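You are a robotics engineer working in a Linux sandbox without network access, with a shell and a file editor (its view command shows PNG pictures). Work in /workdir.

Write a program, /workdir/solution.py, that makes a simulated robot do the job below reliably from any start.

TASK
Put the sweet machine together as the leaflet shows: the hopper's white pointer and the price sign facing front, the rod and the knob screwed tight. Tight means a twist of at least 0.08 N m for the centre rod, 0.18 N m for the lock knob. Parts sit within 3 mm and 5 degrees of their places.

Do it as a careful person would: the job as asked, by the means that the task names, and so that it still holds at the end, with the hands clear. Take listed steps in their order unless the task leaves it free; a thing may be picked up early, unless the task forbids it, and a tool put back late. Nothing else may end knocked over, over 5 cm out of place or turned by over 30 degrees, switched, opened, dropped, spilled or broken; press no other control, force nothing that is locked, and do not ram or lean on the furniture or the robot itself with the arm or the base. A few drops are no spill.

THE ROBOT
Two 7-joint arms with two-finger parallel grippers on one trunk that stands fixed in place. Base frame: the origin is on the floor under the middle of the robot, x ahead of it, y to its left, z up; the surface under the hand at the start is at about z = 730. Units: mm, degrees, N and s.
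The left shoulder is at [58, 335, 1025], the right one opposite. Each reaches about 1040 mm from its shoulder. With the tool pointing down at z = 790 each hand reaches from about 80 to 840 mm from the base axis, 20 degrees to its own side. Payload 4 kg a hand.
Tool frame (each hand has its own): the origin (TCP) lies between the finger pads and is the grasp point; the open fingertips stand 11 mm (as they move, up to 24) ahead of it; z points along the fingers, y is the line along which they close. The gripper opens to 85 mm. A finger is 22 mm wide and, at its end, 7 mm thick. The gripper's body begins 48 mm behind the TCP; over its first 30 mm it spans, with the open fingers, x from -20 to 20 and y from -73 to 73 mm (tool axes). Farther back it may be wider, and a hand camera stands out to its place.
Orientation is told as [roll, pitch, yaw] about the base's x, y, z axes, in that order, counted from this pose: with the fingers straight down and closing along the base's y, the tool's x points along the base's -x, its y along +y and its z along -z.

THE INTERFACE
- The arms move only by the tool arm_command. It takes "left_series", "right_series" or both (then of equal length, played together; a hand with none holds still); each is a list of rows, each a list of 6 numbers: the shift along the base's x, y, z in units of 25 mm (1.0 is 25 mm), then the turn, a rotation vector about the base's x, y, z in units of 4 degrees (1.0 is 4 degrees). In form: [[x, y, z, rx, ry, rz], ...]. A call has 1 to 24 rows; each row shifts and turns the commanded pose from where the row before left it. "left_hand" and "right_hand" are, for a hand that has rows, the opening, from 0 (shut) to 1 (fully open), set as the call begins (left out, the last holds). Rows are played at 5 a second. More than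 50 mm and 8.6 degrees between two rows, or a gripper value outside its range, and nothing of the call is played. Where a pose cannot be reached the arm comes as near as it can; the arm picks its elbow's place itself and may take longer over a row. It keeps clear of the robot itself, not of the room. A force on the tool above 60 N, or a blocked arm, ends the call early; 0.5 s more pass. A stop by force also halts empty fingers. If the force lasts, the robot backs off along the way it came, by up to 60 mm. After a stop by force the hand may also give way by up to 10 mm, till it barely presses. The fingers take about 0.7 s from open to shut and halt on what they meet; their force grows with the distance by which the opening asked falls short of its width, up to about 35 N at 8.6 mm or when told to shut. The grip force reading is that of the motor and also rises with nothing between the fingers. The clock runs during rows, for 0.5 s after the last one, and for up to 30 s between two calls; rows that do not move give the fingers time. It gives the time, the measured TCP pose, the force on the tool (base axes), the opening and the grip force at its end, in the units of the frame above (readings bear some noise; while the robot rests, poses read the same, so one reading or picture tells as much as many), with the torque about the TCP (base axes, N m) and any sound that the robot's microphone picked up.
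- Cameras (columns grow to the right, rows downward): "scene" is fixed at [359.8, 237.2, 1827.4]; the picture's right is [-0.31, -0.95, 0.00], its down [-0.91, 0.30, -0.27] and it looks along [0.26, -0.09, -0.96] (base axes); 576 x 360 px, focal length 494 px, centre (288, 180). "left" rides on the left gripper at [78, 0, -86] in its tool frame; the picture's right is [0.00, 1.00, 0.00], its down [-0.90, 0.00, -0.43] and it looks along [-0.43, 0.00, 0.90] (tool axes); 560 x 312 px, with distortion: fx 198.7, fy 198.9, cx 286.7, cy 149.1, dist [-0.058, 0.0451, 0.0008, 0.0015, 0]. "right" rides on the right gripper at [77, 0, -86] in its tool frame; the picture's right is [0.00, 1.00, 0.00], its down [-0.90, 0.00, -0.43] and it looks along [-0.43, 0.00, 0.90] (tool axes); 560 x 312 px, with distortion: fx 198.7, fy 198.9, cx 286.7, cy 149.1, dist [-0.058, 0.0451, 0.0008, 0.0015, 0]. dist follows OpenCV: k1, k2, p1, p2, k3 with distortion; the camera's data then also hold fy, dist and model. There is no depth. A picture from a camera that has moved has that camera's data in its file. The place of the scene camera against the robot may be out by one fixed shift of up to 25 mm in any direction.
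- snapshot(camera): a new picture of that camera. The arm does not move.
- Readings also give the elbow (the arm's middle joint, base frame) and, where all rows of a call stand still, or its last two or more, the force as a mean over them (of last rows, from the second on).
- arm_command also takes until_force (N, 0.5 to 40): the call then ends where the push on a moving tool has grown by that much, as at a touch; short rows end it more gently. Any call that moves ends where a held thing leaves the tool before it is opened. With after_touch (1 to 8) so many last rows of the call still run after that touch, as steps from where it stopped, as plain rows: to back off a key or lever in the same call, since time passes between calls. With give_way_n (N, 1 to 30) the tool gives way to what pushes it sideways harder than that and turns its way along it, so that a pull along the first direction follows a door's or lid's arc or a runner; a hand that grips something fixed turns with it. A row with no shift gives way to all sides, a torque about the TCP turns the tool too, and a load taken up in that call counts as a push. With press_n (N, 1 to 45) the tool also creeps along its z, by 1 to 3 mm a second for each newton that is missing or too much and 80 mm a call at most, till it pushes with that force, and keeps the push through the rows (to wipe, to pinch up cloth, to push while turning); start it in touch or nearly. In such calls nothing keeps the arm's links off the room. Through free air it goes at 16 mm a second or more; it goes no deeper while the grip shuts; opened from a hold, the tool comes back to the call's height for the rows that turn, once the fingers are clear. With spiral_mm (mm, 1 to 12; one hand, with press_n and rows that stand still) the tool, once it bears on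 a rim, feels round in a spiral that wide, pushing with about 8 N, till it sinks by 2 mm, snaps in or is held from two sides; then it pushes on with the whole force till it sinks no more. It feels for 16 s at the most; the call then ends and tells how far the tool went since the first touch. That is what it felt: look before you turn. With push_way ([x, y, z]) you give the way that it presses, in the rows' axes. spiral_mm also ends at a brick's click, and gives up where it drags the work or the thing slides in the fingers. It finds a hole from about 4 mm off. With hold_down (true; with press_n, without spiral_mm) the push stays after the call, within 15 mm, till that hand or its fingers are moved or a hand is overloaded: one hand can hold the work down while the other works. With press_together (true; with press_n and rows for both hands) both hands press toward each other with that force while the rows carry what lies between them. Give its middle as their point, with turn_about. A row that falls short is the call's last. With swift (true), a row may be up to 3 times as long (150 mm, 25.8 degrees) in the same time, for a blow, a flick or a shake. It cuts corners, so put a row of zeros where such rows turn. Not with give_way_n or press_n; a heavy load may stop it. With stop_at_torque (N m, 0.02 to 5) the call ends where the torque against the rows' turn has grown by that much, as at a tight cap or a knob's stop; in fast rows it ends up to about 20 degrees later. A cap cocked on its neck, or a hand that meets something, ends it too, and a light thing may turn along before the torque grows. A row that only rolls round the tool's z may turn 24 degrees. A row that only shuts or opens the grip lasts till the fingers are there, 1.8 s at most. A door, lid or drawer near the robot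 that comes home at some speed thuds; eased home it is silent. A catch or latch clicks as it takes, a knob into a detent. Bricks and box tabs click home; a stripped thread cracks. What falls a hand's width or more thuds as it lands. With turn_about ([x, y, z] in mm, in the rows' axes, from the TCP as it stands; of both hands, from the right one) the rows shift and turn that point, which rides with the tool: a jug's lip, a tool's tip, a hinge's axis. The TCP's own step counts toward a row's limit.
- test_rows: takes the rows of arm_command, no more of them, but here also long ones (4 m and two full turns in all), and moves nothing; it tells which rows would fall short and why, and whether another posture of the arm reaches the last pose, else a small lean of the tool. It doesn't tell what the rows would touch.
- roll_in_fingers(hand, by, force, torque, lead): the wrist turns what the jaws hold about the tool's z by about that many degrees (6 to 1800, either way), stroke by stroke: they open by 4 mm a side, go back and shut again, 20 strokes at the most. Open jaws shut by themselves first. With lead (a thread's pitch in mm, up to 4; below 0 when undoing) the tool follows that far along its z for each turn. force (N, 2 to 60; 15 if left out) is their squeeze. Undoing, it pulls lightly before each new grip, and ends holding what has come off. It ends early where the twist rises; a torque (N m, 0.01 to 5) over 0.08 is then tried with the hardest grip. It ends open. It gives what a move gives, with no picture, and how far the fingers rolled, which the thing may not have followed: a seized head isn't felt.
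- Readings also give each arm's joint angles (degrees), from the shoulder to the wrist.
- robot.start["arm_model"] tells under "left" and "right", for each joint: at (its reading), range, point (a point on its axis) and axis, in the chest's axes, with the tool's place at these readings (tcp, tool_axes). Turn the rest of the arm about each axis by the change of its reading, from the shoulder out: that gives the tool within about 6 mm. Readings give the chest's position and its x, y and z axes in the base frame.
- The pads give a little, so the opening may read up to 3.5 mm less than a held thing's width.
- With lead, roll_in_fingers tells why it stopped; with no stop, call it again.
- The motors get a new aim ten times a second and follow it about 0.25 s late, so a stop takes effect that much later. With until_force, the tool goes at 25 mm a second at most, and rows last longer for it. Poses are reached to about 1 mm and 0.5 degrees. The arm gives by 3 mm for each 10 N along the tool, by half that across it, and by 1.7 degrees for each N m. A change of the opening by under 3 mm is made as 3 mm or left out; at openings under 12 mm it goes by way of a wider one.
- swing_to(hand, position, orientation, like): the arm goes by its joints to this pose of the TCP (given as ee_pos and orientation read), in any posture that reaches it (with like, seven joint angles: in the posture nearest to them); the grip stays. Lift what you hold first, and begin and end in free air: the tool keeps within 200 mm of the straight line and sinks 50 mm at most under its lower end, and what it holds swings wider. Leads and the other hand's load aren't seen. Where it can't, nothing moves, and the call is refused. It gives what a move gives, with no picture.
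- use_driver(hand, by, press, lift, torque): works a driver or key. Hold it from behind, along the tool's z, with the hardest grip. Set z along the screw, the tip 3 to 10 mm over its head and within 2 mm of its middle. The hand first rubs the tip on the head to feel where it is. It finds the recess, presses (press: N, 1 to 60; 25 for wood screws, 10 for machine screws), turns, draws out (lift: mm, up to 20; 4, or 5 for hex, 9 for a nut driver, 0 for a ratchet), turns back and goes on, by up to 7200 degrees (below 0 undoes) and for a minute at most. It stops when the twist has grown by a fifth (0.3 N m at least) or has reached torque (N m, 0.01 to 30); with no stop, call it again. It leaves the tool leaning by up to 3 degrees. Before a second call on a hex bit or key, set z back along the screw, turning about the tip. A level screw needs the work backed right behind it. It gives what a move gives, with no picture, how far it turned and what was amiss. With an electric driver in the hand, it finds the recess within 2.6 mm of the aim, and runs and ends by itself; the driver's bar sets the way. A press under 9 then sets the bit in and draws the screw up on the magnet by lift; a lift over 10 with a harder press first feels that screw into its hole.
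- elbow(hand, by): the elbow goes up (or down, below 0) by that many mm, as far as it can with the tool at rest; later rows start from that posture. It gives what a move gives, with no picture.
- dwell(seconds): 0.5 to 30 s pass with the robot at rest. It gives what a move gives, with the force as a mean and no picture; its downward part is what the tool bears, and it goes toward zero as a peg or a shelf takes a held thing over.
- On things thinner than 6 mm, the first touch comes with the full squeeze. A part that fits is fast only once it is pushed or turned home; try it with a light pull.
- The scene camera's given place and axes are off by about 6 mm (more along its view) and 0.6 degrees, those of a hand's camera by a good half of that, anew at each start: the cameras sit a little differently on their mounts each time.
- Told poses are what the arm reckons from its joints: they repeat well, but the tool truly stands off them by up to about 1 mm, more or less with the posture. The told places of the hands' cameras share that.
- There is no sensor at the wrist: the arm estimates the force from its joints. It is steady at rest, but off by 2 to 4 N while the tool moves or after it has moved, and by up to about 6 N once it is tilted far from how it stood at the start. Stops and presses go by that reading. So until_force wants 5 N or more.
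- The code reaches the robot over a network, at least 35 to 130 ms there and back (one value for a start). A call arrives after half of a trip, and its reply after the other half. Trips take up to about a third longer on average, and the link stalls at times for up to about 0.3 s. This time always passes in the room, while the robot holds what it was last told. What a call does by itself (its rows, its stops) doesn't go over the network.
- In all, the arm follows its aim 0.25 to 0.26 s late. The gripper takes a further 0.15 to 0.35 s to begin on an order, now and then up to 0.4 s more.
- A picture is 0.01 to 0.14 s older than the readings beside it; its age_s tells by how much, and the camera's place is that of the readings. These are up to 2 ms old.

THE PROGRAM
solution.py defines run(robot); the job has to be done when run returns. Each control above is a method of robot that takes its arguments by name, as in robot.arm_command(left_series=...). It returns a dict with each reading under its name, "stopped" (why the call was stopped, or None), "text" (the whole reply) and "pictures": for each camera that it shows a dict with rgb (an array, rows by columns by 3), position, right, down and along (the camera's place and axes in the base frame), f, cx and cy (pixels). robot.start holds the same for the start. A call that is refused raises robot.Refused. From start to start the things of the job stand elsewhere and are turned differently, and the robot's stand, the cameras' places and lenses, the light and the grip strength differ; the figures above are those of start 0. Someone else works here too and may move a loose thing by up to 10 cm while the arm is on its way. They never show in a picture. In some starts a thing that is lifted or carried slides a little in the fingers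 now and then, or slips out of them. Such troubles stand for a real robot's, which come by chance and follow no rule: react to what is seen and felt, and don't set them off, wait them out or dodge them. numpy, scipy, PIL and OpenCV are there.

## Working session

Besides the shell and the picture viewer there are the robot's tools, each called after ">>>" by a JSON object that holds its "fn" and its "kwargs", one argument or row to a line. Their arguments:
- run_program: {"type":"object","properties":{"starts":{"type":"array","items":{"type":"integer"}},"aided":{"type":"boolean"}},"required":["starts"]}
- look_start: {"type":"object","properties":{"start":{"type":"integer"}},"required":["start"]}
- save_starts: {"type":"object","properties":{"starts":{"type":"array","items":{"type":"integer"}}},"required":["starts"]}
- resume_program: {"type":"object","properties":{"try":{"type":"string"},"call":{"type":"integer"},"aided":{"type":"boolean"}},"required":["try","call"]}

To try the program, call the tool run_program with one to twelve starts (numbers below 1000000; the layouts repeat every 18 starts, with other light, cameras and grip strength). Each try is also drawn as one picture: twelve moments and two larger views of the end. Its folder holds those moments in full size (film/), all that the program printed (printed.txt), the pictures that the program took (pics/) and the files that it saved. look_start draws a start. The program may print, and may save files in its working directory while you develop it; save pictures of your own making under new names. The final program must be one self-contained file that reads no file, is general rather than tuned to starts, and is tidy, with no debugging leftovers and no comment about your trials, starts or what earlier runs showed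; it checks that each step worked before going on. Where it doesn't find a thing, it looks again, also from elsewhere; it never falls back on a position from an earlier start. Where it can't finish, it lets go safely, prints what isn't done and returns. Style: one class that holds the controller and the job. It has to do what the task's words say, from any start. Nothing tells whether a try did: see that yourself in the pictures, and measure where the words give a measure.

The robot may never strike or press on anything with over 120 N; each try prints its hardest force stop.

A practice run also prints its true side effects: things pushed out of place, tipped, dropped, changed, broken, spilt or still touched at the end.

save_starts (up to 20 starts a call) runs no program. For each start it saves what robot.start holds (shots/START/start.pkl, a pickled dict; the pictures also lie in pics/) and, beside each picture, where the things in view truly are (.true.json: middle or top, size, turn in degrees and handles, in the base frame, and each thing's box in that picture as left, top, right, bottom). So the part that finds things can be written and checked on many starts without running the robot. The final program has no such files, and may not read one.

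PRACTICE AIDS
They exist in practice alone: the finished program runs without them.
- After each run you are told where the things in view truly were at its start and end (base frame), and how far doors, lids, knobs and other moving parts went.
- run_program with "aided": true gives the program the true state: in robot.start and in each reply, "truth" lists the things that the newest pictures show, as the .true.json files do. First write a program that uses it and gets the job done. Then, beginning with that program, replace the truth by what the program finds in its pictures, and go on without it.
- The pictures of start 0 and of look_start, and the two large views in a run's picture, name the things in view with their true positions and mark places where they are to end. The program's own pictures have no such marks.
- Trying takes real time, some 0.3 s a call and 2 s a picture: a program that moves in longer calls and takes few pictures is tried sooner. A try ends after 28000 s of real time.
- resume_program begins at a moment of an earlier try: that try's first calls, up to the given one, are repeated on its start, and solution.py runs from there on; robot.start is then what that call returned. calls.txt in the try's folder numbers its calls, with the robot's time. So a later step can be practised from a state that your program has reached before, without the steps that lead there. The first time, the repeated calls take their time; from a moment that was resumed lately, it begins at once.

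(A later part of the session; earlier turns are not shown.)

```bash
cd /workdir; cat dev/b2_search.py dev/c_grip.py
```

```text
# ---------------------------------------------------------------- searching the table

WORKTOP = np.array([[150.0, -750.0], [1140.0, 750.0]])
RESTING = (5, 5, 0.5, 0.6, 0.6, 7)
PERCHED = (5, 5, 3, 4, 4, 7)


def tint_of(colours, tint, valid):
    """How well each colour agrees with the tint, given that most of the valid ones are the table's grey.

    A shady thing is grey, but looks dark as long as it stands.
    """
    grey = np.median(colours[valid], 0) + 1
    balance = np.median(colours[valid] / (colours[valid].mean(-1, keepdims=True) + 1), 0) + 1e-3
    r, g, b = np.moveaxis(colours / balance / (colours.max(-1, keepdims=True) + 15), -1, 0)
    hues = dict(red=r - np.maximum(g, b), yellow=np.minimum(r, g) - b, blue=(b - r) * 0.6, green=g - np.maximum(r, b))
    if tint in hues:
        return np.clip((hues[tint] - 0.05) / 0.13, 0, 1)
    plain = np.clip((0.24 - np.max(list(hues.values()), 0)) / 0.1, 0, 1)
    light = np.where(valid, colours.mean(-1), grey.mean())
    ratio = (light + 1) / (cv2.medianBlur(light.astype(np.uint8), 51) + 1.0)
    shades = dict(dark=(0.85 - ratio) / 0.2, shady=(0.85 - ratio) / 0.2,
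                  white=np.maximum(ratio - 1, light / 255 - 0.85) / 0.12)
    return plain * np.clip(shades.get(tint, 1.0), 0, 1)


def shadow(sheet, solids, pose):
    """The cells of the sheet that the solids cover, as seen from its camera."""
    mask = np.zeros(sheet.size[::-1], np.uint8)
    for corners in (piece for solid in solids for piece in solid.pieces):
        rays = apply(pose, corners) - sheet.eye
        cells = (sheet.eye + rays * (TABLE - sheet.eye[2]) / np.minimum(rays[:, 2:], -5))[:, :2] - sheet.corner
        cv2.fillConvexPoly(mask, cv2.convexHull(np.int32(cells / sheet.cell * 8)), 1, shift=3)
    return mask


def lay_out(view, area, cell):
    """A sheet: the view laid on the table's plane, with its edges' directions as doubled angles."""
    size = tuple(np.int32((area[1] - area[0]) / cell))
    sheet = Record(view=view, eye=eye_of(view)[:3, 3], corner=area[0] + cell / 2, cell=cell, size=size)
    steps = [low + (np.arange(2 * count) + 0.5) * cell / 2 for low, count in zip(area[0], size)]
    places = np.stack(np.meshgrid(*steps, [TABLE]), -1)[:, :, 0]
    pixels = np.array([np.float32(project(view, row)) for row in np.array_split(places.reshape(-1, 3), 4)])
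    pixels = pixels.reshape(*places.shape[:2], 2)
    colours = sample(view.smooth, pixels)
    dx, dy = (cv2.Sobel(np.sqrt(colours + 4), cv2.CV_32F, k, 1 - k, scale=2) for k in (1, 0))
    energy = (dx * dx + dy * dy).sum(2)
    edges = np.dstack([(dy * dy - dx * dx).sum(2), -(2 * dx * dy).sum(2)]) / (energy + (2 * view.grain + 1) ** 2)[..., None]
    sheet.edges, sheet.clutter, sheet.colours = (cv2.resize(image, size, interpolation=cv2.INTER_AREA)
                                                 for image in (edges, np.float32(energy > 120), colours))
    steepness = -unit(places[::2, ::2] - sheet.eye)[..., 2]
    free = ~widened(shadow(sheet, view.gripper.seen, view.tool), 3)
    sheet.weight = np.float32(np.clip((steepness - 0.5) / 0.3, 0, 1) * in_frame(view, pixels[::2, ::2]) * free)
    return sheet


def layer(sheets, evidence, height, pad):
    """The sheets' mean evidence for a level plane at that height, with a border of pad cells."""
    total = 0.0
    for sheet, image in zip(sheets, evidence):
        scale = max((sheet.eye[2] - height) / (sheet.eye[2] - TABLE), 0.01)
        foot = (sheet.eye[:2] - sheet.corner) / sheet.cell
        total = total + cv2.warpAffine(image, np.c_[np.eye(2) * scale, foot * (1 - scale) + pad],
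                                       np.add(sheet.size, 2 * pad))
    return [np.ascontiguousarray(total[..., k] / (total[..., 3] + 0.4)) for k in range(3)]


def template(body, rest):
    """Level edges of the resting body, weighted by how often they show from above, and points within it."""
    points, tangents = apply(rest, body.points), body.tangents @ rest[:3, :3].T
    usable = np.flatnonzero((np.abs(tangents[:, 2]) < 0.92) & (points[:, 2] < TABLE + 175))
    eyes = [(0, 0), (200, 0), (-200, 0), (0, 200), (0, -200)]
    weights = np.mean([~hidden(body, rest, points[usable], [*eye, TABLE + 430]) for eye in eyes], 0) ** 2
    chosen = usable[np.searchsorted(np.cumsum(weights), (np.arange(60) + 0.5) / 60 * weights.sum())]
    inside = np.random.default_rng(0).uniform(body.low, body.high, (4000, 3))
    inside = apply(rest, inside[distance(body.solids, inside) < 0])
    return points[chosen], tangents[chosen], inside[inside[:, 2] < points[chosen, 2].max()][:20]


def proposals(sheets, evidence, body, rests, period):
    """Poses at which the body's edges and tint match the sheets best, the best first."""
    cell, (columns, rows) = sheets[0].cell, sheets[0].size
    found = []
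    for rest in rests:
        points, tangents, inside = template(body, rest)
        radius = norm(np.vstack([points, inside])[:, :2]).max()
        layers, pad = {}, int(radius / cell) + 2
        span = period if abs(rest[2, 2]) > 0.99 else 360

        def shifted(point, channel):
            column, row, level = np.int32(np.round((point - TABLE * UP) / [cell, cell, 1.7 * cell])) + [pad, pad, 0]
            if level not in layers:
                layers[level] = layer(sheets, evidence, TABLE + level * 1.7 * cell, pad)
            return layers[level][channel][row:row + rows, column:column + columns]

        for angle in np.linspace(0, span, int(np.ceil(np.radians(span) * radius / cell / 1.7)), endpoint=False):
            turned = turn("z", angle)
            tinted = np.mean([shifted(point, 2) for point in apply(turned, inside)], 0)
            met = np.zeros_like(tinted)
            for point, tangent in zip(apply(turned, points), apply(turned, tangents)):
                doubled = 2 * np.radians(heading(tangent))
                for channel, share in enumerate((np.cos(doubled), np.sin(doubled))):
                    cv2.scaleAdd(shifted(point, channel), share / len(points), met, met)
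            score = met * (0.25 + tinted)
            for _ in range(2):
                _, best, _, peak = cv2.minMaxLoc(score)
                found.append((best, shift(*(sheets[0].corner + np.multiply(peak, cell))) @ turned @ rest))
                cv2.circle(score, peak, 5, 0, -1)
    kept = []
    for score, pose in sorted(found, key=lambda pair: -pair[0]):
        changes = [difference(other @ shift(*body.middle), pose @ shift(*body.middle)) for other in kept]
        near = [change for change in changes if norm(change[:3]) < 25]
        if len(near) < 5 and all(norm(change[:3]) > 10 or norm(change[3:]) > 20 for change in near):
            kept.append(pose)
        if len(kept) == 14 or score < 0.4 * max(found, key=lambda pair: pair[0])[0]:
            break
    return kept


def moved(pose, body, step):
    """The pose, shifted and turned about the body's middle, in the outer axes."""
    middle = apply(pose, body.middle)
    return shift(*middle) @ twist(step) @ shift(*-middle) @ pose


def nearest_views(views, body, pose):
    middle = apply(pose, body.middle)
    views = [view for view in views if in_frame(view, project(view, middle), -2 * body.high[0] / 3)]
    return sorted(views, key=lambda view: norm(view.told[:3, 3] - middle))[:5]


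def refine(views, body, pose, blockers, prior, spreads=(3, 2, 1.5, 1, 1, 0.8), doubtful=False):
    """The pose that fits the nearest views best, and the share of the body's edges that they show there."""
    views = nearest_views(views, body, pose)
    step, share = fit([(view, body, blockers) for view in views],
                      lambda step: [moved(pose, body, step)] * len(views), prior, spreads, doubtful)
    return moved(pose, body, step), share


def widened(mask, cells):
    return cv2.dilate(mask, np.ones((2 * cells + 1, 2 * cells + 1))) > 0


def lying(body, tilted, height=0.0):
    """The tilted body, with its middle over the origin and its lowest corner that high over the table."""
    pose = tilted @ shift(*-body.middle)
    return shift(z=TABLE + 0.3 + height - apply(pose, body.corners)[:, 2].min()) @ pose


def perches(body, rests):
    """The rests, raised onto something or leaning on it."""
    ways = [("x", 0, 9), ("x", 0, 18)] + [(axis, side * angle, height) for axis in "xy" for side in (-1, 1)
                                          for angle, height in ((12, 0), (12, 12), (26, 0), (48, 0))]
    return [lying(body, turn(axis, angle) @ shift(*-rest[:3, 3]) @ rest, height)
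            for rest in rests for axis, angle, height in ways]


def alike(pose, other):
    """Whether two poses have the same side up at the same height."""
    return norm((pose[2] - other[2]) * [1, 1, 1, 0.03]) < 0.1


def showing_through(views, body, pose, known):
    """The share of the known bodies' edges that show although the body would hide them at this pose."""
    met, count = 0.0, 25
    for (other, where), view in itertools.product(known, views):
        if room([(body, shift(z=30) @ pose), (body, shift(z=15) @ pose)], [(other, where)], 35.0) < 35:
            points, tangents = visible_edges(view, other, where)
            behind = hidden(body, pose, apply(where, points), eye_of(view)[:3, 3])
            if behind.any():
                _, _, steps, contrast, _ = edge_profiles(
                    view, apply(where, points[behind]), tangents[behind] @ where[:3, :3].T, 3)
                met, count = met + nearest_edges(steps, contrast, 1.0)[1].sum(), count + behind.sum()
    return met / count


def search(sheets, thing, known, guesses, lost):
    """The likeliest poses of the thing, each with a score up to 1, leaving out what the known bodies explain.

    guesses are (weight, pose, prior). A thing that was lost at a point may lie on any side, and near there on something else.
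    """
    body, views, whole, unexplained = thing.body, [sheet.view for sheet in sheets], [], []
    for sheet in sheets:
        tinted = tint_of(sheet.colours, "grey" if lost is not None and body.tint == "shady" else body.tint, sheet.weight > 0)
        whole.append(np.float32(np.dstack([sheet.edges, tinted, np.ones_like(tinted)]) * sheet.weight[..., None]))
        covered = sum(shadow(sheet, other.solids, pose) for other, pose in known) + np.zeros_like(tinted)
        unexplained.append(whole[-1] * ~widened(covered, 1)[..., None])

    def rated(weight, guess, evidence, prior):
        pose, share = refine(views, body, guess, known, prior, doubtful=True)
        within, around, area = np.zeros(4), np.zeros(2), 1
        for sheet, image, rest in zip(sheets, evidence, unexplained):
            mask = shadow(sheet, body.solids, pose)
            band = rest[..., 3] * (widened(mask, int(20 / sheet.cell)) & ~widened(mask, 2))
            within += image[mask > 0].sum(0)
            area = max(area, mask.sum())
            around += (band * sheet.clutter).sum(), band.sum()
        plain = np.clip(1.15 - 2.5 * around[0] / (around[1] + 1), 0.4, 1)
        shown = min(0.4 + 0.5 * within[3] / area, 1)
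        tinted = 0.2 + 0.8 * within[2] / (within[3] + 1)
        solid = 1.0 if room([(body, pose)], known, 0.0) > -3 else 0.5
        score = weight * share / body.clarity * plain * shown * tinted * solid
        if score > 0.2:
            score *= np.clip(1.3 - 1.3 * showing_through(nearest_views(views, body, pose), body, pose, known), 0.4, 1)
        if prior is PERCHED:
            score *= np.exp(-(norm((apply(pose, body.middle) - lost)[:2]) / 300) ** 4)
        return score, pose

    def tried(weight, rests, evidence, prior):
        return [rated(weight, guess, evidence, prior) for guess in proposals(sheets, evidence, body, rests, thing.period)]

    found = [rated(weight, guess, whole, prior) for weight, guess, prior in guesses]
    found += tried(1.0, thing.rests, unexplained, RESTING)
    if lost is not None:
        found += tried(0.95, thing.tumbles, unexplained, RESTING)
        if max(score for score, _ in found) < 0.55 and np.max(sheets[0].size) < 200:
            found += tried(0.88, perches(body, thing.rests + thing.tumbles), whole, PERCHED)
    return found


def convincing(thing, found):
    """Whether the best candidate is good and has no rival that lies or stands otherwise."""
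    def same(pose):
        for twin in thing.badge.twins if thing.badge else [np.eye(4)]:
            change = difference(*(there @ shift(*thing.body.middle) for there in (found[0][1] @ twin, pose)))
            if norm(change[:3]) < 8 and norm([*change[3:5], wrap(change[5], thing.period)]) < 12:
                return True
        return False

    return bool(found) and found[0][0] > 0.47 and all(same(pose) for score, pose in found if score > 0.85 * found[0][0])


def fit_part(sightings, frames, pose, pivot, prior, starts):
    """The pose that fits best, and its share: near the given one, unless one of the starts leads to a better.

    starts are steps about the pivot. frames take a pose from the first view's reckoning to that of each view.
    """
    fits = []
    for start, spread, bonus in [(0, np.minimum(prior, 1), 0.05)] + [(start, prior, 0) for start in starts]:
        def place(step):
            return [frame @ pivot @ twist(step + start) @ inverse(pivot) @ pose for frame in frames]

        step, share = fit(sightings, place, spread, (4, 3, 2, 1.5, 1, 1, 0.8, 0.8))
        fits.append((share + bonus, place(step)[0], share))
    return max(fits, key=lambda entry: entry[0])[1:]


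# ---------------------------------------------------------------- the gripper

CAMERA = np.array([77.5, 0.0, -86.0])
SIGHT = unit([-0.31, 0.0, 0.95])
LIMB = shape([tube(0, 75, -30, 350)], spacing=15.0)


def fingertip(opening):
    """How far the fingertips stand ahead of the TCP."""
    return np.sqrt(57.5 ** 2 - (opening / 2 - 5.7) ** 2) - 33.0


@functools.lru_cache(maxsize=None)
def gripper_shape(opening):
    half, tip = opening / 2, fingertip(opening)
    knuckle = np.array([62.0, -87.0]) + (1 - opening / 85) * np.array([-6.0, 23.5])
    solids = [box(-20, 20, -22, 22, -100, -60), box(-30, 30, -38, 38, -100, -74), tube(0, 47, -360, -92),
              box(20, 95, -22, 22, -112, -70), box(30, 92, -46, 46, -172, -140), box(-67, -30, -25, 25, -127, -83)]
    for side in (-1, 1):
        plane = np.array([[0, 0, side, 0], [side, 0, 0, 0], [0, 1, 0, 0], [0, 0, 0, 1.0]])
        solids += [
            prism([(half, tip), (half + 7.5, tip), (half + 8.5, tip - 38), (half, tip - 38)], -11, 11, plane),
            prism([(half + 1, tip - 37), (half + 14, tip - 34), (half + 32, tip - 47), (half + 32, tip - 57),
                   (half + 1, tip - 51)], -14, 14, plane),
            prism([(half + 32, tip - 49), (half + 19, tip - 53), knuckle + [-30, -6], knuckle + [7, -5],
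                   knuckle + [7, 3]], -14, 14, plane),
            prism([(half + 1, tip - 41), (half + 14, tip - 43), (21, -80), (6, -75)], -20, 20, plane)]
    return shape(solids, spacing=5.0, seen=solids[:2] + solids[6:])
```

```bash
cd /workdir; cat dev/d_parts.py; cat dev/b_vision.py
```

```text
# ---------------------------------------------------------------- the parts
# A part's frame stands as in the finished machine: z up from its underside, the front toward -y.

STANDOFF = 80.0
LIFT = 40.0
HOVER = 15.0
ALL_ROUND = range(0, 360, 15)
SEARCH_ORDER = ("block", "hopper", "domed lid", "dosing wheel", "catch dish", "stirrer", "lock knob", "small ring",
                "large ring", "coin plate", "coin box", "globe", "chute plate", "centre rod", "price sign")
SLIDES = [(0, 0, depth, 0, angle, 0) for depth, angle in ((0, 0), (4, 0), (8, 0), (3, 6), (3, -6), (2, 18), (2, -18))]
MISFITS = [(0, 0, height, x, y, 0) for height, x, y in (
    (6, 0, 0), (12, 0, 0), (0, 5, 0), (0, -5, 0), (6, 9, 0), (6, -9, 0), (6, 0, 9), (6, 0, -9))]


def base_shape():
    solids = [box(-55, 55, -105.6, 55.3, 0.5, 10.8), tube(0, 3.9, 10, 138.8), tube(0, 2.7, 138.8, 149.5),
              tube(25.2, 27.1, 10, 13.8, (0, -76.5)), box(58, 115.9, -61.9, -52, 0.5, 19.4),
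              box(58, 115.9, -47.8, -38.1, 0.5, 19.4), box(58, 61.4, -52, -47.8, 0.5, 19.4),
              box(113.2, 115.9, -52, -47.8, 0.5, 19.4)]
    for side in (-1, 1):
        solids.append(box(side * 41.1, side * 45.7, -46, 46, 10, 94.5))
        for end in (-1, 1):
            solids += [box(side * 28.3, side * 41.1, end * 43.7, end * 46, 10, 94.5),
                       box(side * 32.9, side * 41.1, end * 38.6, end * 43.7, 10, 94.5),
                       box(side * 28.3, side * 41.1, end * 35.4, end * 38.6, 10, 94.5)]
    return shape(solids, "red")


def block_shape():
    steps = [box(-40, 40, a, b, 7, 18) for a, b in ((-94.7, -82), (-77.6, -31.5), (-27.5, 18), (22, 35))]
    return shape([box(-40, 40, -94.7, 95, 0.5, 7), tube(8.6, 14.8, 7, 26.5, (0, 73.3))] + steps, "yellow")


def leaflet_shape():
    across = np.array([[0, 0, 1, 0], [1, 0, 0, 0], [0, 1, 0, 0], [0, 0, 0, 1.0]])
    sheet = shift(0, -96.5) @ turn("x", 63)
    rules = [[(-198, y, 0), (198, y, 0)] for y in (100, 189)] + [[(x, 100, 0), (x, 277, 0)] for x in (-119, -40, 40, 119)]
    return shape([prism([(-96.5, 0), (96.5, 0), (38.5, 265)], -210, 210, across)], spacing=6.0,
                 marks=[segment(*apply(sheet, ends), 6.0) for ends in rules])


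def plate(width, height):
    return box(0.3 - width / 2, width / 2 - 0.3, -1.5, 1.5, 0.3, height - 0.3)


def grasps(point, width, leans, headings, bite=8.0, spare=10.0, ledge=0.0, sunk=True):
    """Ways to take a part. The fingers close along y, turned by a heading, and lean about that line.

    With sunk, the point's z is the lowest that the fingers get; else the pads reach past it by bite.
    ledge is the height over the table at which the machine stops the fingers. With a small bite they may
    touch what lies under the part, by their slack.
    """
    found = []
    for lean, facing in itertools.product(leans, headings):
        depth = bite * np.cos(np.radians(lean)) + 11 * abs(np.sin(np.radians(lean)))
        centre = np.add(point, depth * UP * sunk)
        pose = turn("z", facing) @ shift(*centre) @ turn("y", lean) @ DOWN @ shift(z=bite - fingertip(width))
        found.append(Record(pose=pose, width=width, opening=min(width + 2 * spare, 85.0), lowest=centre[2] - depth,
                            ledge=ledge, slack=3.0 * (bite < 2), cost=(lean / 25) ** 2 * sunk))
    return found


def round_grasps(width, lowest, most=30, flats=0.0, **more):
    """flats is the heading at which the fingers meet two facets squarely."""
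    return grasps((0, 0, lowest), width, range(-most, most + 1, 5), np.add(ALL_ROUND, flats), **more)


def wall_grasps(inner, outer, lowest, most, **more):
    return [grasp for side in (-1, 1) for grasp in grasps(
        (0, side * (inner + outer - 1.4) / 2, lowest), outer - inner + 1.4, range(-most, most + 1, 5), ALL_ROUND, **more)]


def edge_grasps(height):
    """A plate by its side edges: at its middle to turn it over, at its top to set it in, best with its face in view."""
    at_top = grasps((0, 0, height - 17), 65, range(-40, 41, 5), (90, 270), ledge=95)
    for grasp in at_top:
        _, y, z = apply(grasp.pose, CAMERA)
        grasp.cost += (max(28 - abs(heading((z - height, y))), 0) / 8) ** 2 + 2 * (y > 0)
    return at_top + grasps((0, 0, height / 2), 65, [*range(-130, -44, 5), *range(45, 131, 5)], (90, 270),
                           bite=5, ledge=np.inf, sunk=False)


def spare_grasps(point, width, leans, headings=(90,), bite=5.0, frame=np.eye(4)):
    """Ways to pick up a part that lies on another side, or to take it from the other hand; not to set it in."""
    found = grasps(point, width, leans, headings, bite, 6.0, ledge=np.inf, sunk=False)
    return [Record(**vars(grasp) | dict(pose=frame @ grasp.pose @ turn("z", roll))) for grasp in found for roll in (0, 180)]


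def from_below(width, reach, leans=(180,)):
    """A round part by its underside, the fingertips reaching that far up."""
    return spare_grasps((0, 0, 0), width, leans, range(0, 180, 15), reach)


def from_the_side(width, heights, bite):
    """A round part across its axis."""
    return [grasp for z in heights for grasp in spare_grasps((0, 0, z), width, (65, 90, 115), range(0, 360, 30), bite)]


def flat_grasps(width, height):
    """A plate that lies flat, by two edges, with the fingertips on what it lies on."""
    across = shift(z=height / 2) @ turn("y", 90)
    return [grasp for z in (11, height - 11) for grasp in spare_grasps((0, 0, z), width, (-90, 90), bite=1.8)] + [
        grasp for z in (-13, 13) for grasp in spare_grasps((0, 0, z), height, (-90, 90), bite=1.8, frame=across)]


def badge(start, end, across, sign, twins, flanks=()):
    """A stripe, lighter (1) or darker (-1) than its sides and flanks, that tells a part from its turned twins."""
    line = np.linspace(start, end, 12)
    return Record(lines=np.array([line, line - across, line + across, *(line + flank for flank in flanks)]),
                  sign=sign, twins=[np.eye(4), *twins])


def end_over_end(height):
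    return shift(z=height) @ turn("y", 180)


def part(body, seat, entry, holds, turns=(0,), rests=(0,), tumbles=(), stands=None, **more):
    """seat is its place in the base's frame; entry how far over that it first meets the machine.

    turns are the turns about z that are as good as the seat. rests are the tilts about x, some after a turn
    about z, at which it lies on the table; tumbles those after a fall, stands those at which it can be put down.
    berths are its places in the block's frame, host the part that centres it, leeway how high over its seat
    it may seem to stop when it is home. A slim part needs a second camera to tell how it lies in the fingers.
    """
    def poses(tilts):
        pairs = [tilt if isinstance(tilt, tuple) else (tilt, 0) for tilt in tilts]
        return [lying(body, turn("x", tilt) @ turn("z", spin)) for tilt, spin in pairs]

    traits = dict(screwed=False, flats=False, slim=False, badge=None, berths=(), host=None, leeway=2.8, hover=HOVER,
                  key=0, play=0.85) | more
    return Record(body=body, seat=seat, entry=entry, grasps=holds, turns=turns, rests=poses(rests),
                  tumbles=poses(tumbles), stands=poses(stands or rests[:1]),
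                  period=1 if turns is ALL_ROUND else 360 / len(turns), **traits)


def fixtures():
    """The things that stay where they are."""
    shapes = dict(base=base_shape(), leaflet=leaflet_shape(), block=block_shape())
    return {name: Record(body=body, rests=[shift(z=TABLE)], tumbles=[], period=360, badge=None, berths=())
            for name, body in shapes.items()}


def catalogue():
    """The parts in the leaflet's order."""
    hexagon = [(8.08 * np.cos(a), 8.08 * np.sin(a)) for a in np.radians(range(0, 360, 60))]
    pointer = [(-11, -49.8), (0, -63.7), (11, -49.8)]
    thin = dict(bite=5, spare=7)
    spout = dict(bite=5, spare=6, ledge=50, sunk=False)
    pockets = [circle(8.5, 10.3, apply(turn("z", angle), [23, 0, 0])) for angle in (0, 120, 240)]
    return {
        "catch dish": part(
            shape([tube(0, 22, 0.3, 3), tube(20.9, 23.9, 0.3, 13.8)], "yellow"),
            shift(0, -76.5, 12), 4, round_grasps(48, 5.5, 15, bite=6, spare=7) + from_below(48, 9), ALL_ROUND,
            tumbles=(180,), leeway=4.2),
        "coin box": part(
            shape([plate(65, 81.5), box(-25.8, 25.8, -31, -28, 0.5, 39.7), box(-25.8, -22.9, -28, -1.5, 0.5, 39.7),
                   box(22.9, 25.8, -28, -1.5, 0.5, 39.7), box(-22.9, 22.9, -28, -1.5, 0.5, 3)], "shady",
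                  clarity=0.8),
            shift(0, 41.1, 12), 83,
            grasps((0, 0, 66), 65, range(-40, 41, 5), (90, 270), ledge=95)
            + spare_grasps((-19, 0, 22), 51.6, range(-135, -44, 15)) + spare_grasps((0, 0, 22), 65, range(45, 136, 15))
            + spare_grasps((0, -14.7, 22), 32.5, (-105, -90, -75, 75, 90, 105), (0,), -8),
            tumbles=(90, -90, (90, 78), (90, -78)), hover=63, key=np.inf),
        "chute plate": part(
            shape([plate(65, 38), box(-13.7, 13.7, -24.1, -1.5, 19.7, 21.7), box(-13.7, 13.7, -20, -1.5, 33.3, 35.7),
                   box(-13.7, -10.9, -24.1, -1.5, 21.7, 33.3), box(10.9, 13.7, -24.1, -1.5, 21.7, 33.3)]),
            shift(0, -41.1, 12), 83,
            edge_grasps(38) + grasps((-16, 0, 28), 27, range(-130, -39, 5), (90,), **spout)
            + grasps((16, 0, 28), 27, range(40, 131, 5), (270,), **spout)
            + spare_grasps((0, 0, 9), 65, range(150, 211, 15)),
            rests=(40.3, -90), tumbles=(90, 174), stands=(40.3, -90), slim=True, key=np.inf),
        "price sign": part(
            shape([plate(50, 62)], "green"), shift(87.3, -50, 8), 12,
            grasps((0, 0, 44), 3, range(-30, 31, 5), (0, 180), bite=10) + flat_grasps(50, 62), rests=(90,), slim=True,
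            key=np.inf, berths=[shift(0, y, 7) for y in (20, -29.5, -79.8)],
            badge=badge((-18, -1.6, 53), (18, -1.6, 53), (0, 0, 7), 1,
                        [turn("z", 180), end_over_end(62), end_over_end(62) @ turn("z", 180)])),
        "coin plate": part(
            shape([plate(65, 42), box(-17, 17, -15, -7.5, 18.3, 22.7),
                   prism(np.multiply(hexagon, 0.75) + [0, 20.5], 1.5, 8, turn("x", 90))], "yellow"),
            shift(0, -41.1, 50), 45, edge_grasps(42) + flat_grasps(65, 42) + spare_grasps((0, 0, 8), 65, (150, 165, 180)),
            rests=(126, 90), tumbles=(-90,), stands=(52.5, 126), slim=True, key=np.inf,
            badge=badge((-7, -1.6, 34), (7, -1.6, 34), (0, 0, 4), -1, [end_over_end(42)], [(-20, 0, 0), (20, 0, 0)])),
        "hopper": part(
            shape([tube(4.3, 10, 0.3, 6.5), box(-49.8, 49.8, -49.8, 49.8, 6.5, 11.8), tube(38, 42, 11.8, 40.6),
                   prism(pointer, 6.5, 11.8)], "dark",
                  [circle(4.3, 11.8), circle(8.5, 11.8, (0, -24))]
                  + [segment(a, b, 0.6) for a, b in itertools.combinations(np.c_[pointer, [11.8] * 3], 2)]),
            shift(z=89), 61, wall_grasps(38, 42, 20, 30, spare=7) + from_below(20, 5.5), tumbles=(180,),
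            key=12, play=0.6,
            badge=badge((0, -53, 12), (0, -58, 12), (14, 0, 0), 1, [turn("z", angle) for angle in (90, 180, 270)])),
        "dosing wheel": part(
            shape([tube(4.3, 36.3, 0.5, 10.3), tube(4.3, 11, 10.3, 21.8)], "white", pockets), shift(z=101), 49,
            round_grasps(22, 12, 35, 7.5, bite=6, spare=7) + from_below(72.6, 10), (0, 120, 240), tumbles=(180,)),
        "stirrer": part(
            shape([tube(4.3, 10.8, 0.5, 15.4)] + [box(10, 32.8, -2, 2, 0.5, 4.2, turn("z", 90 * k)) for k in range(4)],
                  "blue"),
            shift(z=123), 27,
            round_grasps(22, 5.5, 30, 7.5, bite=6, spare=7) + spare_grasps((0, 0, 2), 65.6, (180,), (0, 90)),
            (0, 90, 180, 270), tumbles=(180,)),
        "large ring": part(
            shape([tube(42.7, 49.9, 0.5, 15.3)]), shift(z=101), 49,
            wall_grasps(43, 50, 8, 15, ledge=131, **thin), ALL_ROUND, host="hopper"),
        "centre rod": part(
            shape([prism(hexagon, 0, 72.5), tube(0, 2.7, 72.5, 104.7)]), shift(z=140.5), 10,
            grasps((0, 0, 45), 14, range(-30, 31, 5), range(0, 360, 60), bite=14, spare=8)
            + from_the_side(15, (14, 55), 3),
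            ALL_ROUND, rests=(90,), screwed=True, flats=True, slim=True, berths=[shift(0, 73.3, 7)]),
        "globe": part(
            shape([tube(43.2, 46.3, 0, 12), lathe([(43.2, 12), (46.3, 12), (55.3, 28), (52, 28)]),
                   lathe([(52, 28), (55.3, 28), (58.3, 44), (55, 44)]),
                   lathe([(55, 44), (58.3, 44), (56.2, 60), (52, 60)]),
                   lathe([(52, 60), (56.2, 60), (45.6, 79.7), (33.2, 79.7)]), tube(33.2, 37.3, 79.7, 94.8)],
                  belly=(45.5 * UP, np.array([58.6, 58.6, 54.5])), clarity=0.8),
            shift(z=116.7), 129,
            round_grasps(75, 83, 20) + spare_grasps((0, 44.7, 4), 4.5, range(120, 241, 30), range(0, 360, 30)),
            ALL_ROUND, tumbles=(180, 120), host="hopper"),
        "small ring": part(
            shape([tube(38, 43.7, 0.4, 13.5)], "yellow"), shift(z=200), 46,
            wall_grasps(38.2, 44, 6.5, 20, ledge=212, **thin), ALL_ROUND, host="globe"),
        "domed lid": part(
            shape([tube(3.6, 31.8, 0.3, 6.1), lathe([(3.6, 6.1), (44, 6.1), (44, 8.7), (15.5, 17), (3.6, 17)]),
                   tube(3.6, 15.5, 17, 26.7)], "red"),
            shift(z=207.5), 38, round_grasps(31.2, 18, bite=6, spare=7) + from_below(64, 5.3), ALL_ROUND,
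            tumbles=(180,), host="globe"),
        "lock knob": part(
            shape([tube(0, 9, 0.3, 2.3), tube(0, 14.2, 2.3, 19.1)], "dark"), shift(z=235), 10.5,
            round_grasps(29.6, 3, 40, spare=7) + from_below(29.6, 14) + from_the_side(29.6, (8,), 5),
            ALL_ROUND, tumbles=(180, 90), screwed=True),
    }
# ---------------------------------------------------------------- seeing


def make_view(picture, camera, tool, opening):
    """A hand's picture with its told camera pose; camera holds the mount's correction."""
    axes = np.column_stack([picture["right"], picture["down"], picture["along"]])
    told = shift(*picture["position"])
    told[:3, :3] = Rotation.from_matrix(axes).as_matrix()
    smooth = cv2.GaussianBlur(np.float32(picture["rgb"]), (0, 0), 0.6)
    grain = np.median(norm(cv2.Sobel(np.sqrt(smooth + 4), cv2.CV_32F, 1, 0, scale=2)))
    return Record(told=told, camera=camera, smooth=smooth, grain=grain,
                  focal=np.array([picture["f"], picture.get("fy", picture["f"])]),
                  centre=np.array([picture["cx"], picture["cy"]]) - 0.5,
                  lens=np.array(picture.get("dist", np.zeros(5)), float), tool=tool,
                  gripper=gripper_shape(round(opening)))


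def eye_of(view):
    return view.told @ twist(view.camera.error)


def project(view, points):
    local = apply(inverse(eye_of(view)), points)
    depth = np.maximum(local[..., 2], 1e-3)
    x, y = np.clip(local[..., 0] / depth, -3, 3), np.clip(local[..., 1] / depth, -3, 3)
    k1, k2, p1, p2, k3 = view.lens
    r2 = x * x + y * y
    radial = 1 + r2 * (k1 + r2 * (k2 + r2 * k3))
    u = x * radial + 2 * p1 * x * y + p2 * (r2 + 2 * x * x)
    v = y * radial + p1 * (r2 + 2 * y * y) + 2 * p2 * x * y
    return np.stack([u, v], -1) * view.focal * (1 + view.camera.error[6] / 100) + view.centre


def in_frame(view, pixels, border=3):
    rows, columns = view.smooth.shape[:2]
    return ((pixels >= border) & (pixels < [columns - 1 - border, rows - 1 - border])).all(-1)


def sample(image, pixels):
    pixels = np.asarray(pixels, np.float32)
    if pixels.ndim == 2:
        return sample(image, pixels[:, None])[:, 0]
    return cv2.remap(image, pixels, None, cv2.INTER_LINEAR, borderMode=cv2.BORDER_REPLICATE)


def in_sight(view, points, body, pose, blockers):
    """The numbers of those points on the body that the view shows."""
    keep = np.flatnonzero(in_frame(view, project(view, points)))
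    covers = [(body, pose, -0.15), (view.gripper, view.tool, 1.5)] + [(other, where, 0.3) for other, where in blockers]
    for other, where, margin in covers:
        if len(keep):
            keep = keep[~hidden(other, where, points[keep], eye_of(view)[:3, 3], margin)]
    return keep


def visible_edges(view, body, pose, blockers=()):
    """The body's edge points and directions, in its own frame, that the view can show."""
    eye = apply(inverse(pose), eye_of(view)[:3, 3])
    points, tangents = joined([(body.points, body.tangents), contours_of(body, eye)])
    keep = np.flatnonzero(np.abs((unit(points - eye) * tangents).sum(1)) < 0.96)
    keep = keep[in_sight(view, apply(pose, points[keep]), body, pose, blockers)]
    return points[keep], tangents[keep]


def badge_shown(views, part, pose, blockers):
    """Above 0 if the part's badge stands out from all beside it at this pose, below 0 if not, 0 if out of sight."""
    lines = apply(pose, part.badge.lines)
    total, weight = 0.0, 0.3
    for view in views:
        sights = [in_sight(view, line, part.body, pose, blockers) for line in lines]
        shown = functools.reduce(np.intersect1d, sights[:3])
        if len(shown) < 4:
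            continue
        sights[:3] = [shown] * 3
        pixels = [project(view, line[sight]) for line, sight in zip(lines, sights) if len(sight) >= 4]
        along, across = unit(pixels[0][-1] - pixels[0][0]), (pixels[2] - pixels[1]).mean(0)
        ridges = []
        for nudge in (-0.2, -0.1, 0, 0.1, 0.2):
            light = np.array([sample(view.smooth, line + nudge * across)[:, 0].mean() + 5 for line in pixels])
            ridges.append((part.badge.sign * np.log(light[0] / light[1:])).min())
        trust = np.clip((abs(across @ (along[::-1] * [1, -1])) - 2) / 4, 0, 1) * len(shown) / lines.shape[1]
        total, weight = total + trust * np.clip(max(ridges) - 0.08, -0.08, 0.2), weight + trust
    return total / weight


def likeliest_twin(shown):
    """The first of the twins, unless another clearly shows the badge, or the only other one is left to have it."""
    best = np.argmax(shown)
    lacking = len(shown) == 2 and shown[0] < -0.025 < shown[1]
    return best if lacking or shown[best] > max(shown[0], 0) + 0.055 else 0


def edge_profiles(view, points, tangents, reach):
    """Where the edge points fall in the view, their normals there and the contrast along these."""
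    pixels = project(view, points)
    along = project(view, points + tangents * 0.5) - pixels
    length = norm(along)
    along = unit(along)
    normals = along[:, ::-1] * [1, -1]
    steps = np.arange(-reach - 0.5, reach + 0.51, 0.5)
    lines = pixels[:, None] + steps[:, None] * normals[:, None]
    colours = sum(sample(view.smooth, lines + side * along[:, None]) for side in (-1, 0, 1)) / 3
    contrast = norm(colours[:, 2:] - colours[:, :-2]) * 8 / np.sqrt(colours.mean((1, 2)) + 4)[:, None]
    return pixels, normals, steps[1:-1], contrast / (view.grain + 0.5), length


def nearest_edges(steps, contrast, spread):
    """For each profile the offset to its likeliest edge, and how far that can be trusted."""
    left, middle, right = contrast[:, :-2], contrast[:, 1:-1], contrast[:, 2:]
    peak = (middle > left) & (middle >= right)
    offsets = steps[1:-1] + 0.25 * (right - left) / np.where(peak, 2 * middle - left - right, np.inf)
    strength = np.clip((middle - 0.9) / 3, 0, 1) * (middle / (contrast.max(1, keepdims=True) + 1e-6)) ** 0.7
    chance = peak * strength * np.exp(-0.5 * (offsets / spread) ** 2)
    total = chance.sum(1)
    return (chance * offsets).sum(1) / (total + 1e-9), np.minimum(total, 1.0)


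def fit(sightings, place, prior, spreads, doubtful=False):
    """Moves bodies, and cameras if wanted, till their edges meet those in the views.

    sightings lists (view, body, blockers). place(x) gives a pose for each of them and may set camera errors;
    prior is how far each x is expected to lie from 0. Gives x and the share of the edges met, which with
    doubtful is marked down where few edges are in sight.
    """
    prior = np.asarray(prior, float)
    x, shown = np.zeros(len(prior)), None
    for number, spread in enumerate(spreads):
        poses = place(x)
        if number % 3 == 0:
            shown = [visible_edges(view, body, pose, blockers)
                     for (view, body, blockers), pose in zip(sightings, poses)]
        used = [i for i, (points, _) in enumerate(shown) if len(points)]
        if not used:
            return x, 0.0
        found = []
        for i in used:
            pixels, normals, steps, contrast, length = edge_profiles(
                sightings[i][0], apply(poses[i], shown[i][0]), shown[i][1] @ poses[i][:3, :3].T,
                np.ceil(2.5 * spread))
            offsets, trust = nearest_edges(steps, contrast, spread)
            length = np.minimum(length, 1.0)
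            found.append((pixels, normals, offsets, trust, length, trust * length * 40 / (trust @ length + 40)))
        pixels, normals, offsets, trust, length, weights = (np.concatenate(column) for column in zip(*found))
        slopes = []
        for nudge in np.eye(len(x)) * 0.02:
            moved = place(x + nudge)
            there = np.vstack([project(sightings[i][0], apply(moved[i], shown[i][0])) for i in used])
            slopes.append(((there - pixels) * normals).sum(1) / 0.02)
        weighted = np.array(slopes) * weights
        normal = weighted @ np.transpose(slopes) + np.diag(prior ** -2)
        x = x + np.linalg.solve(normal, weighted @ offsets - x / prior ** 2) * (1.4 if spread > 1 else 1.1)
    place(x)
    few = 0.04 * len(sightings[0][1].points)
    return x, float(trust @ length / (length.sum() + few * doubtful))
```

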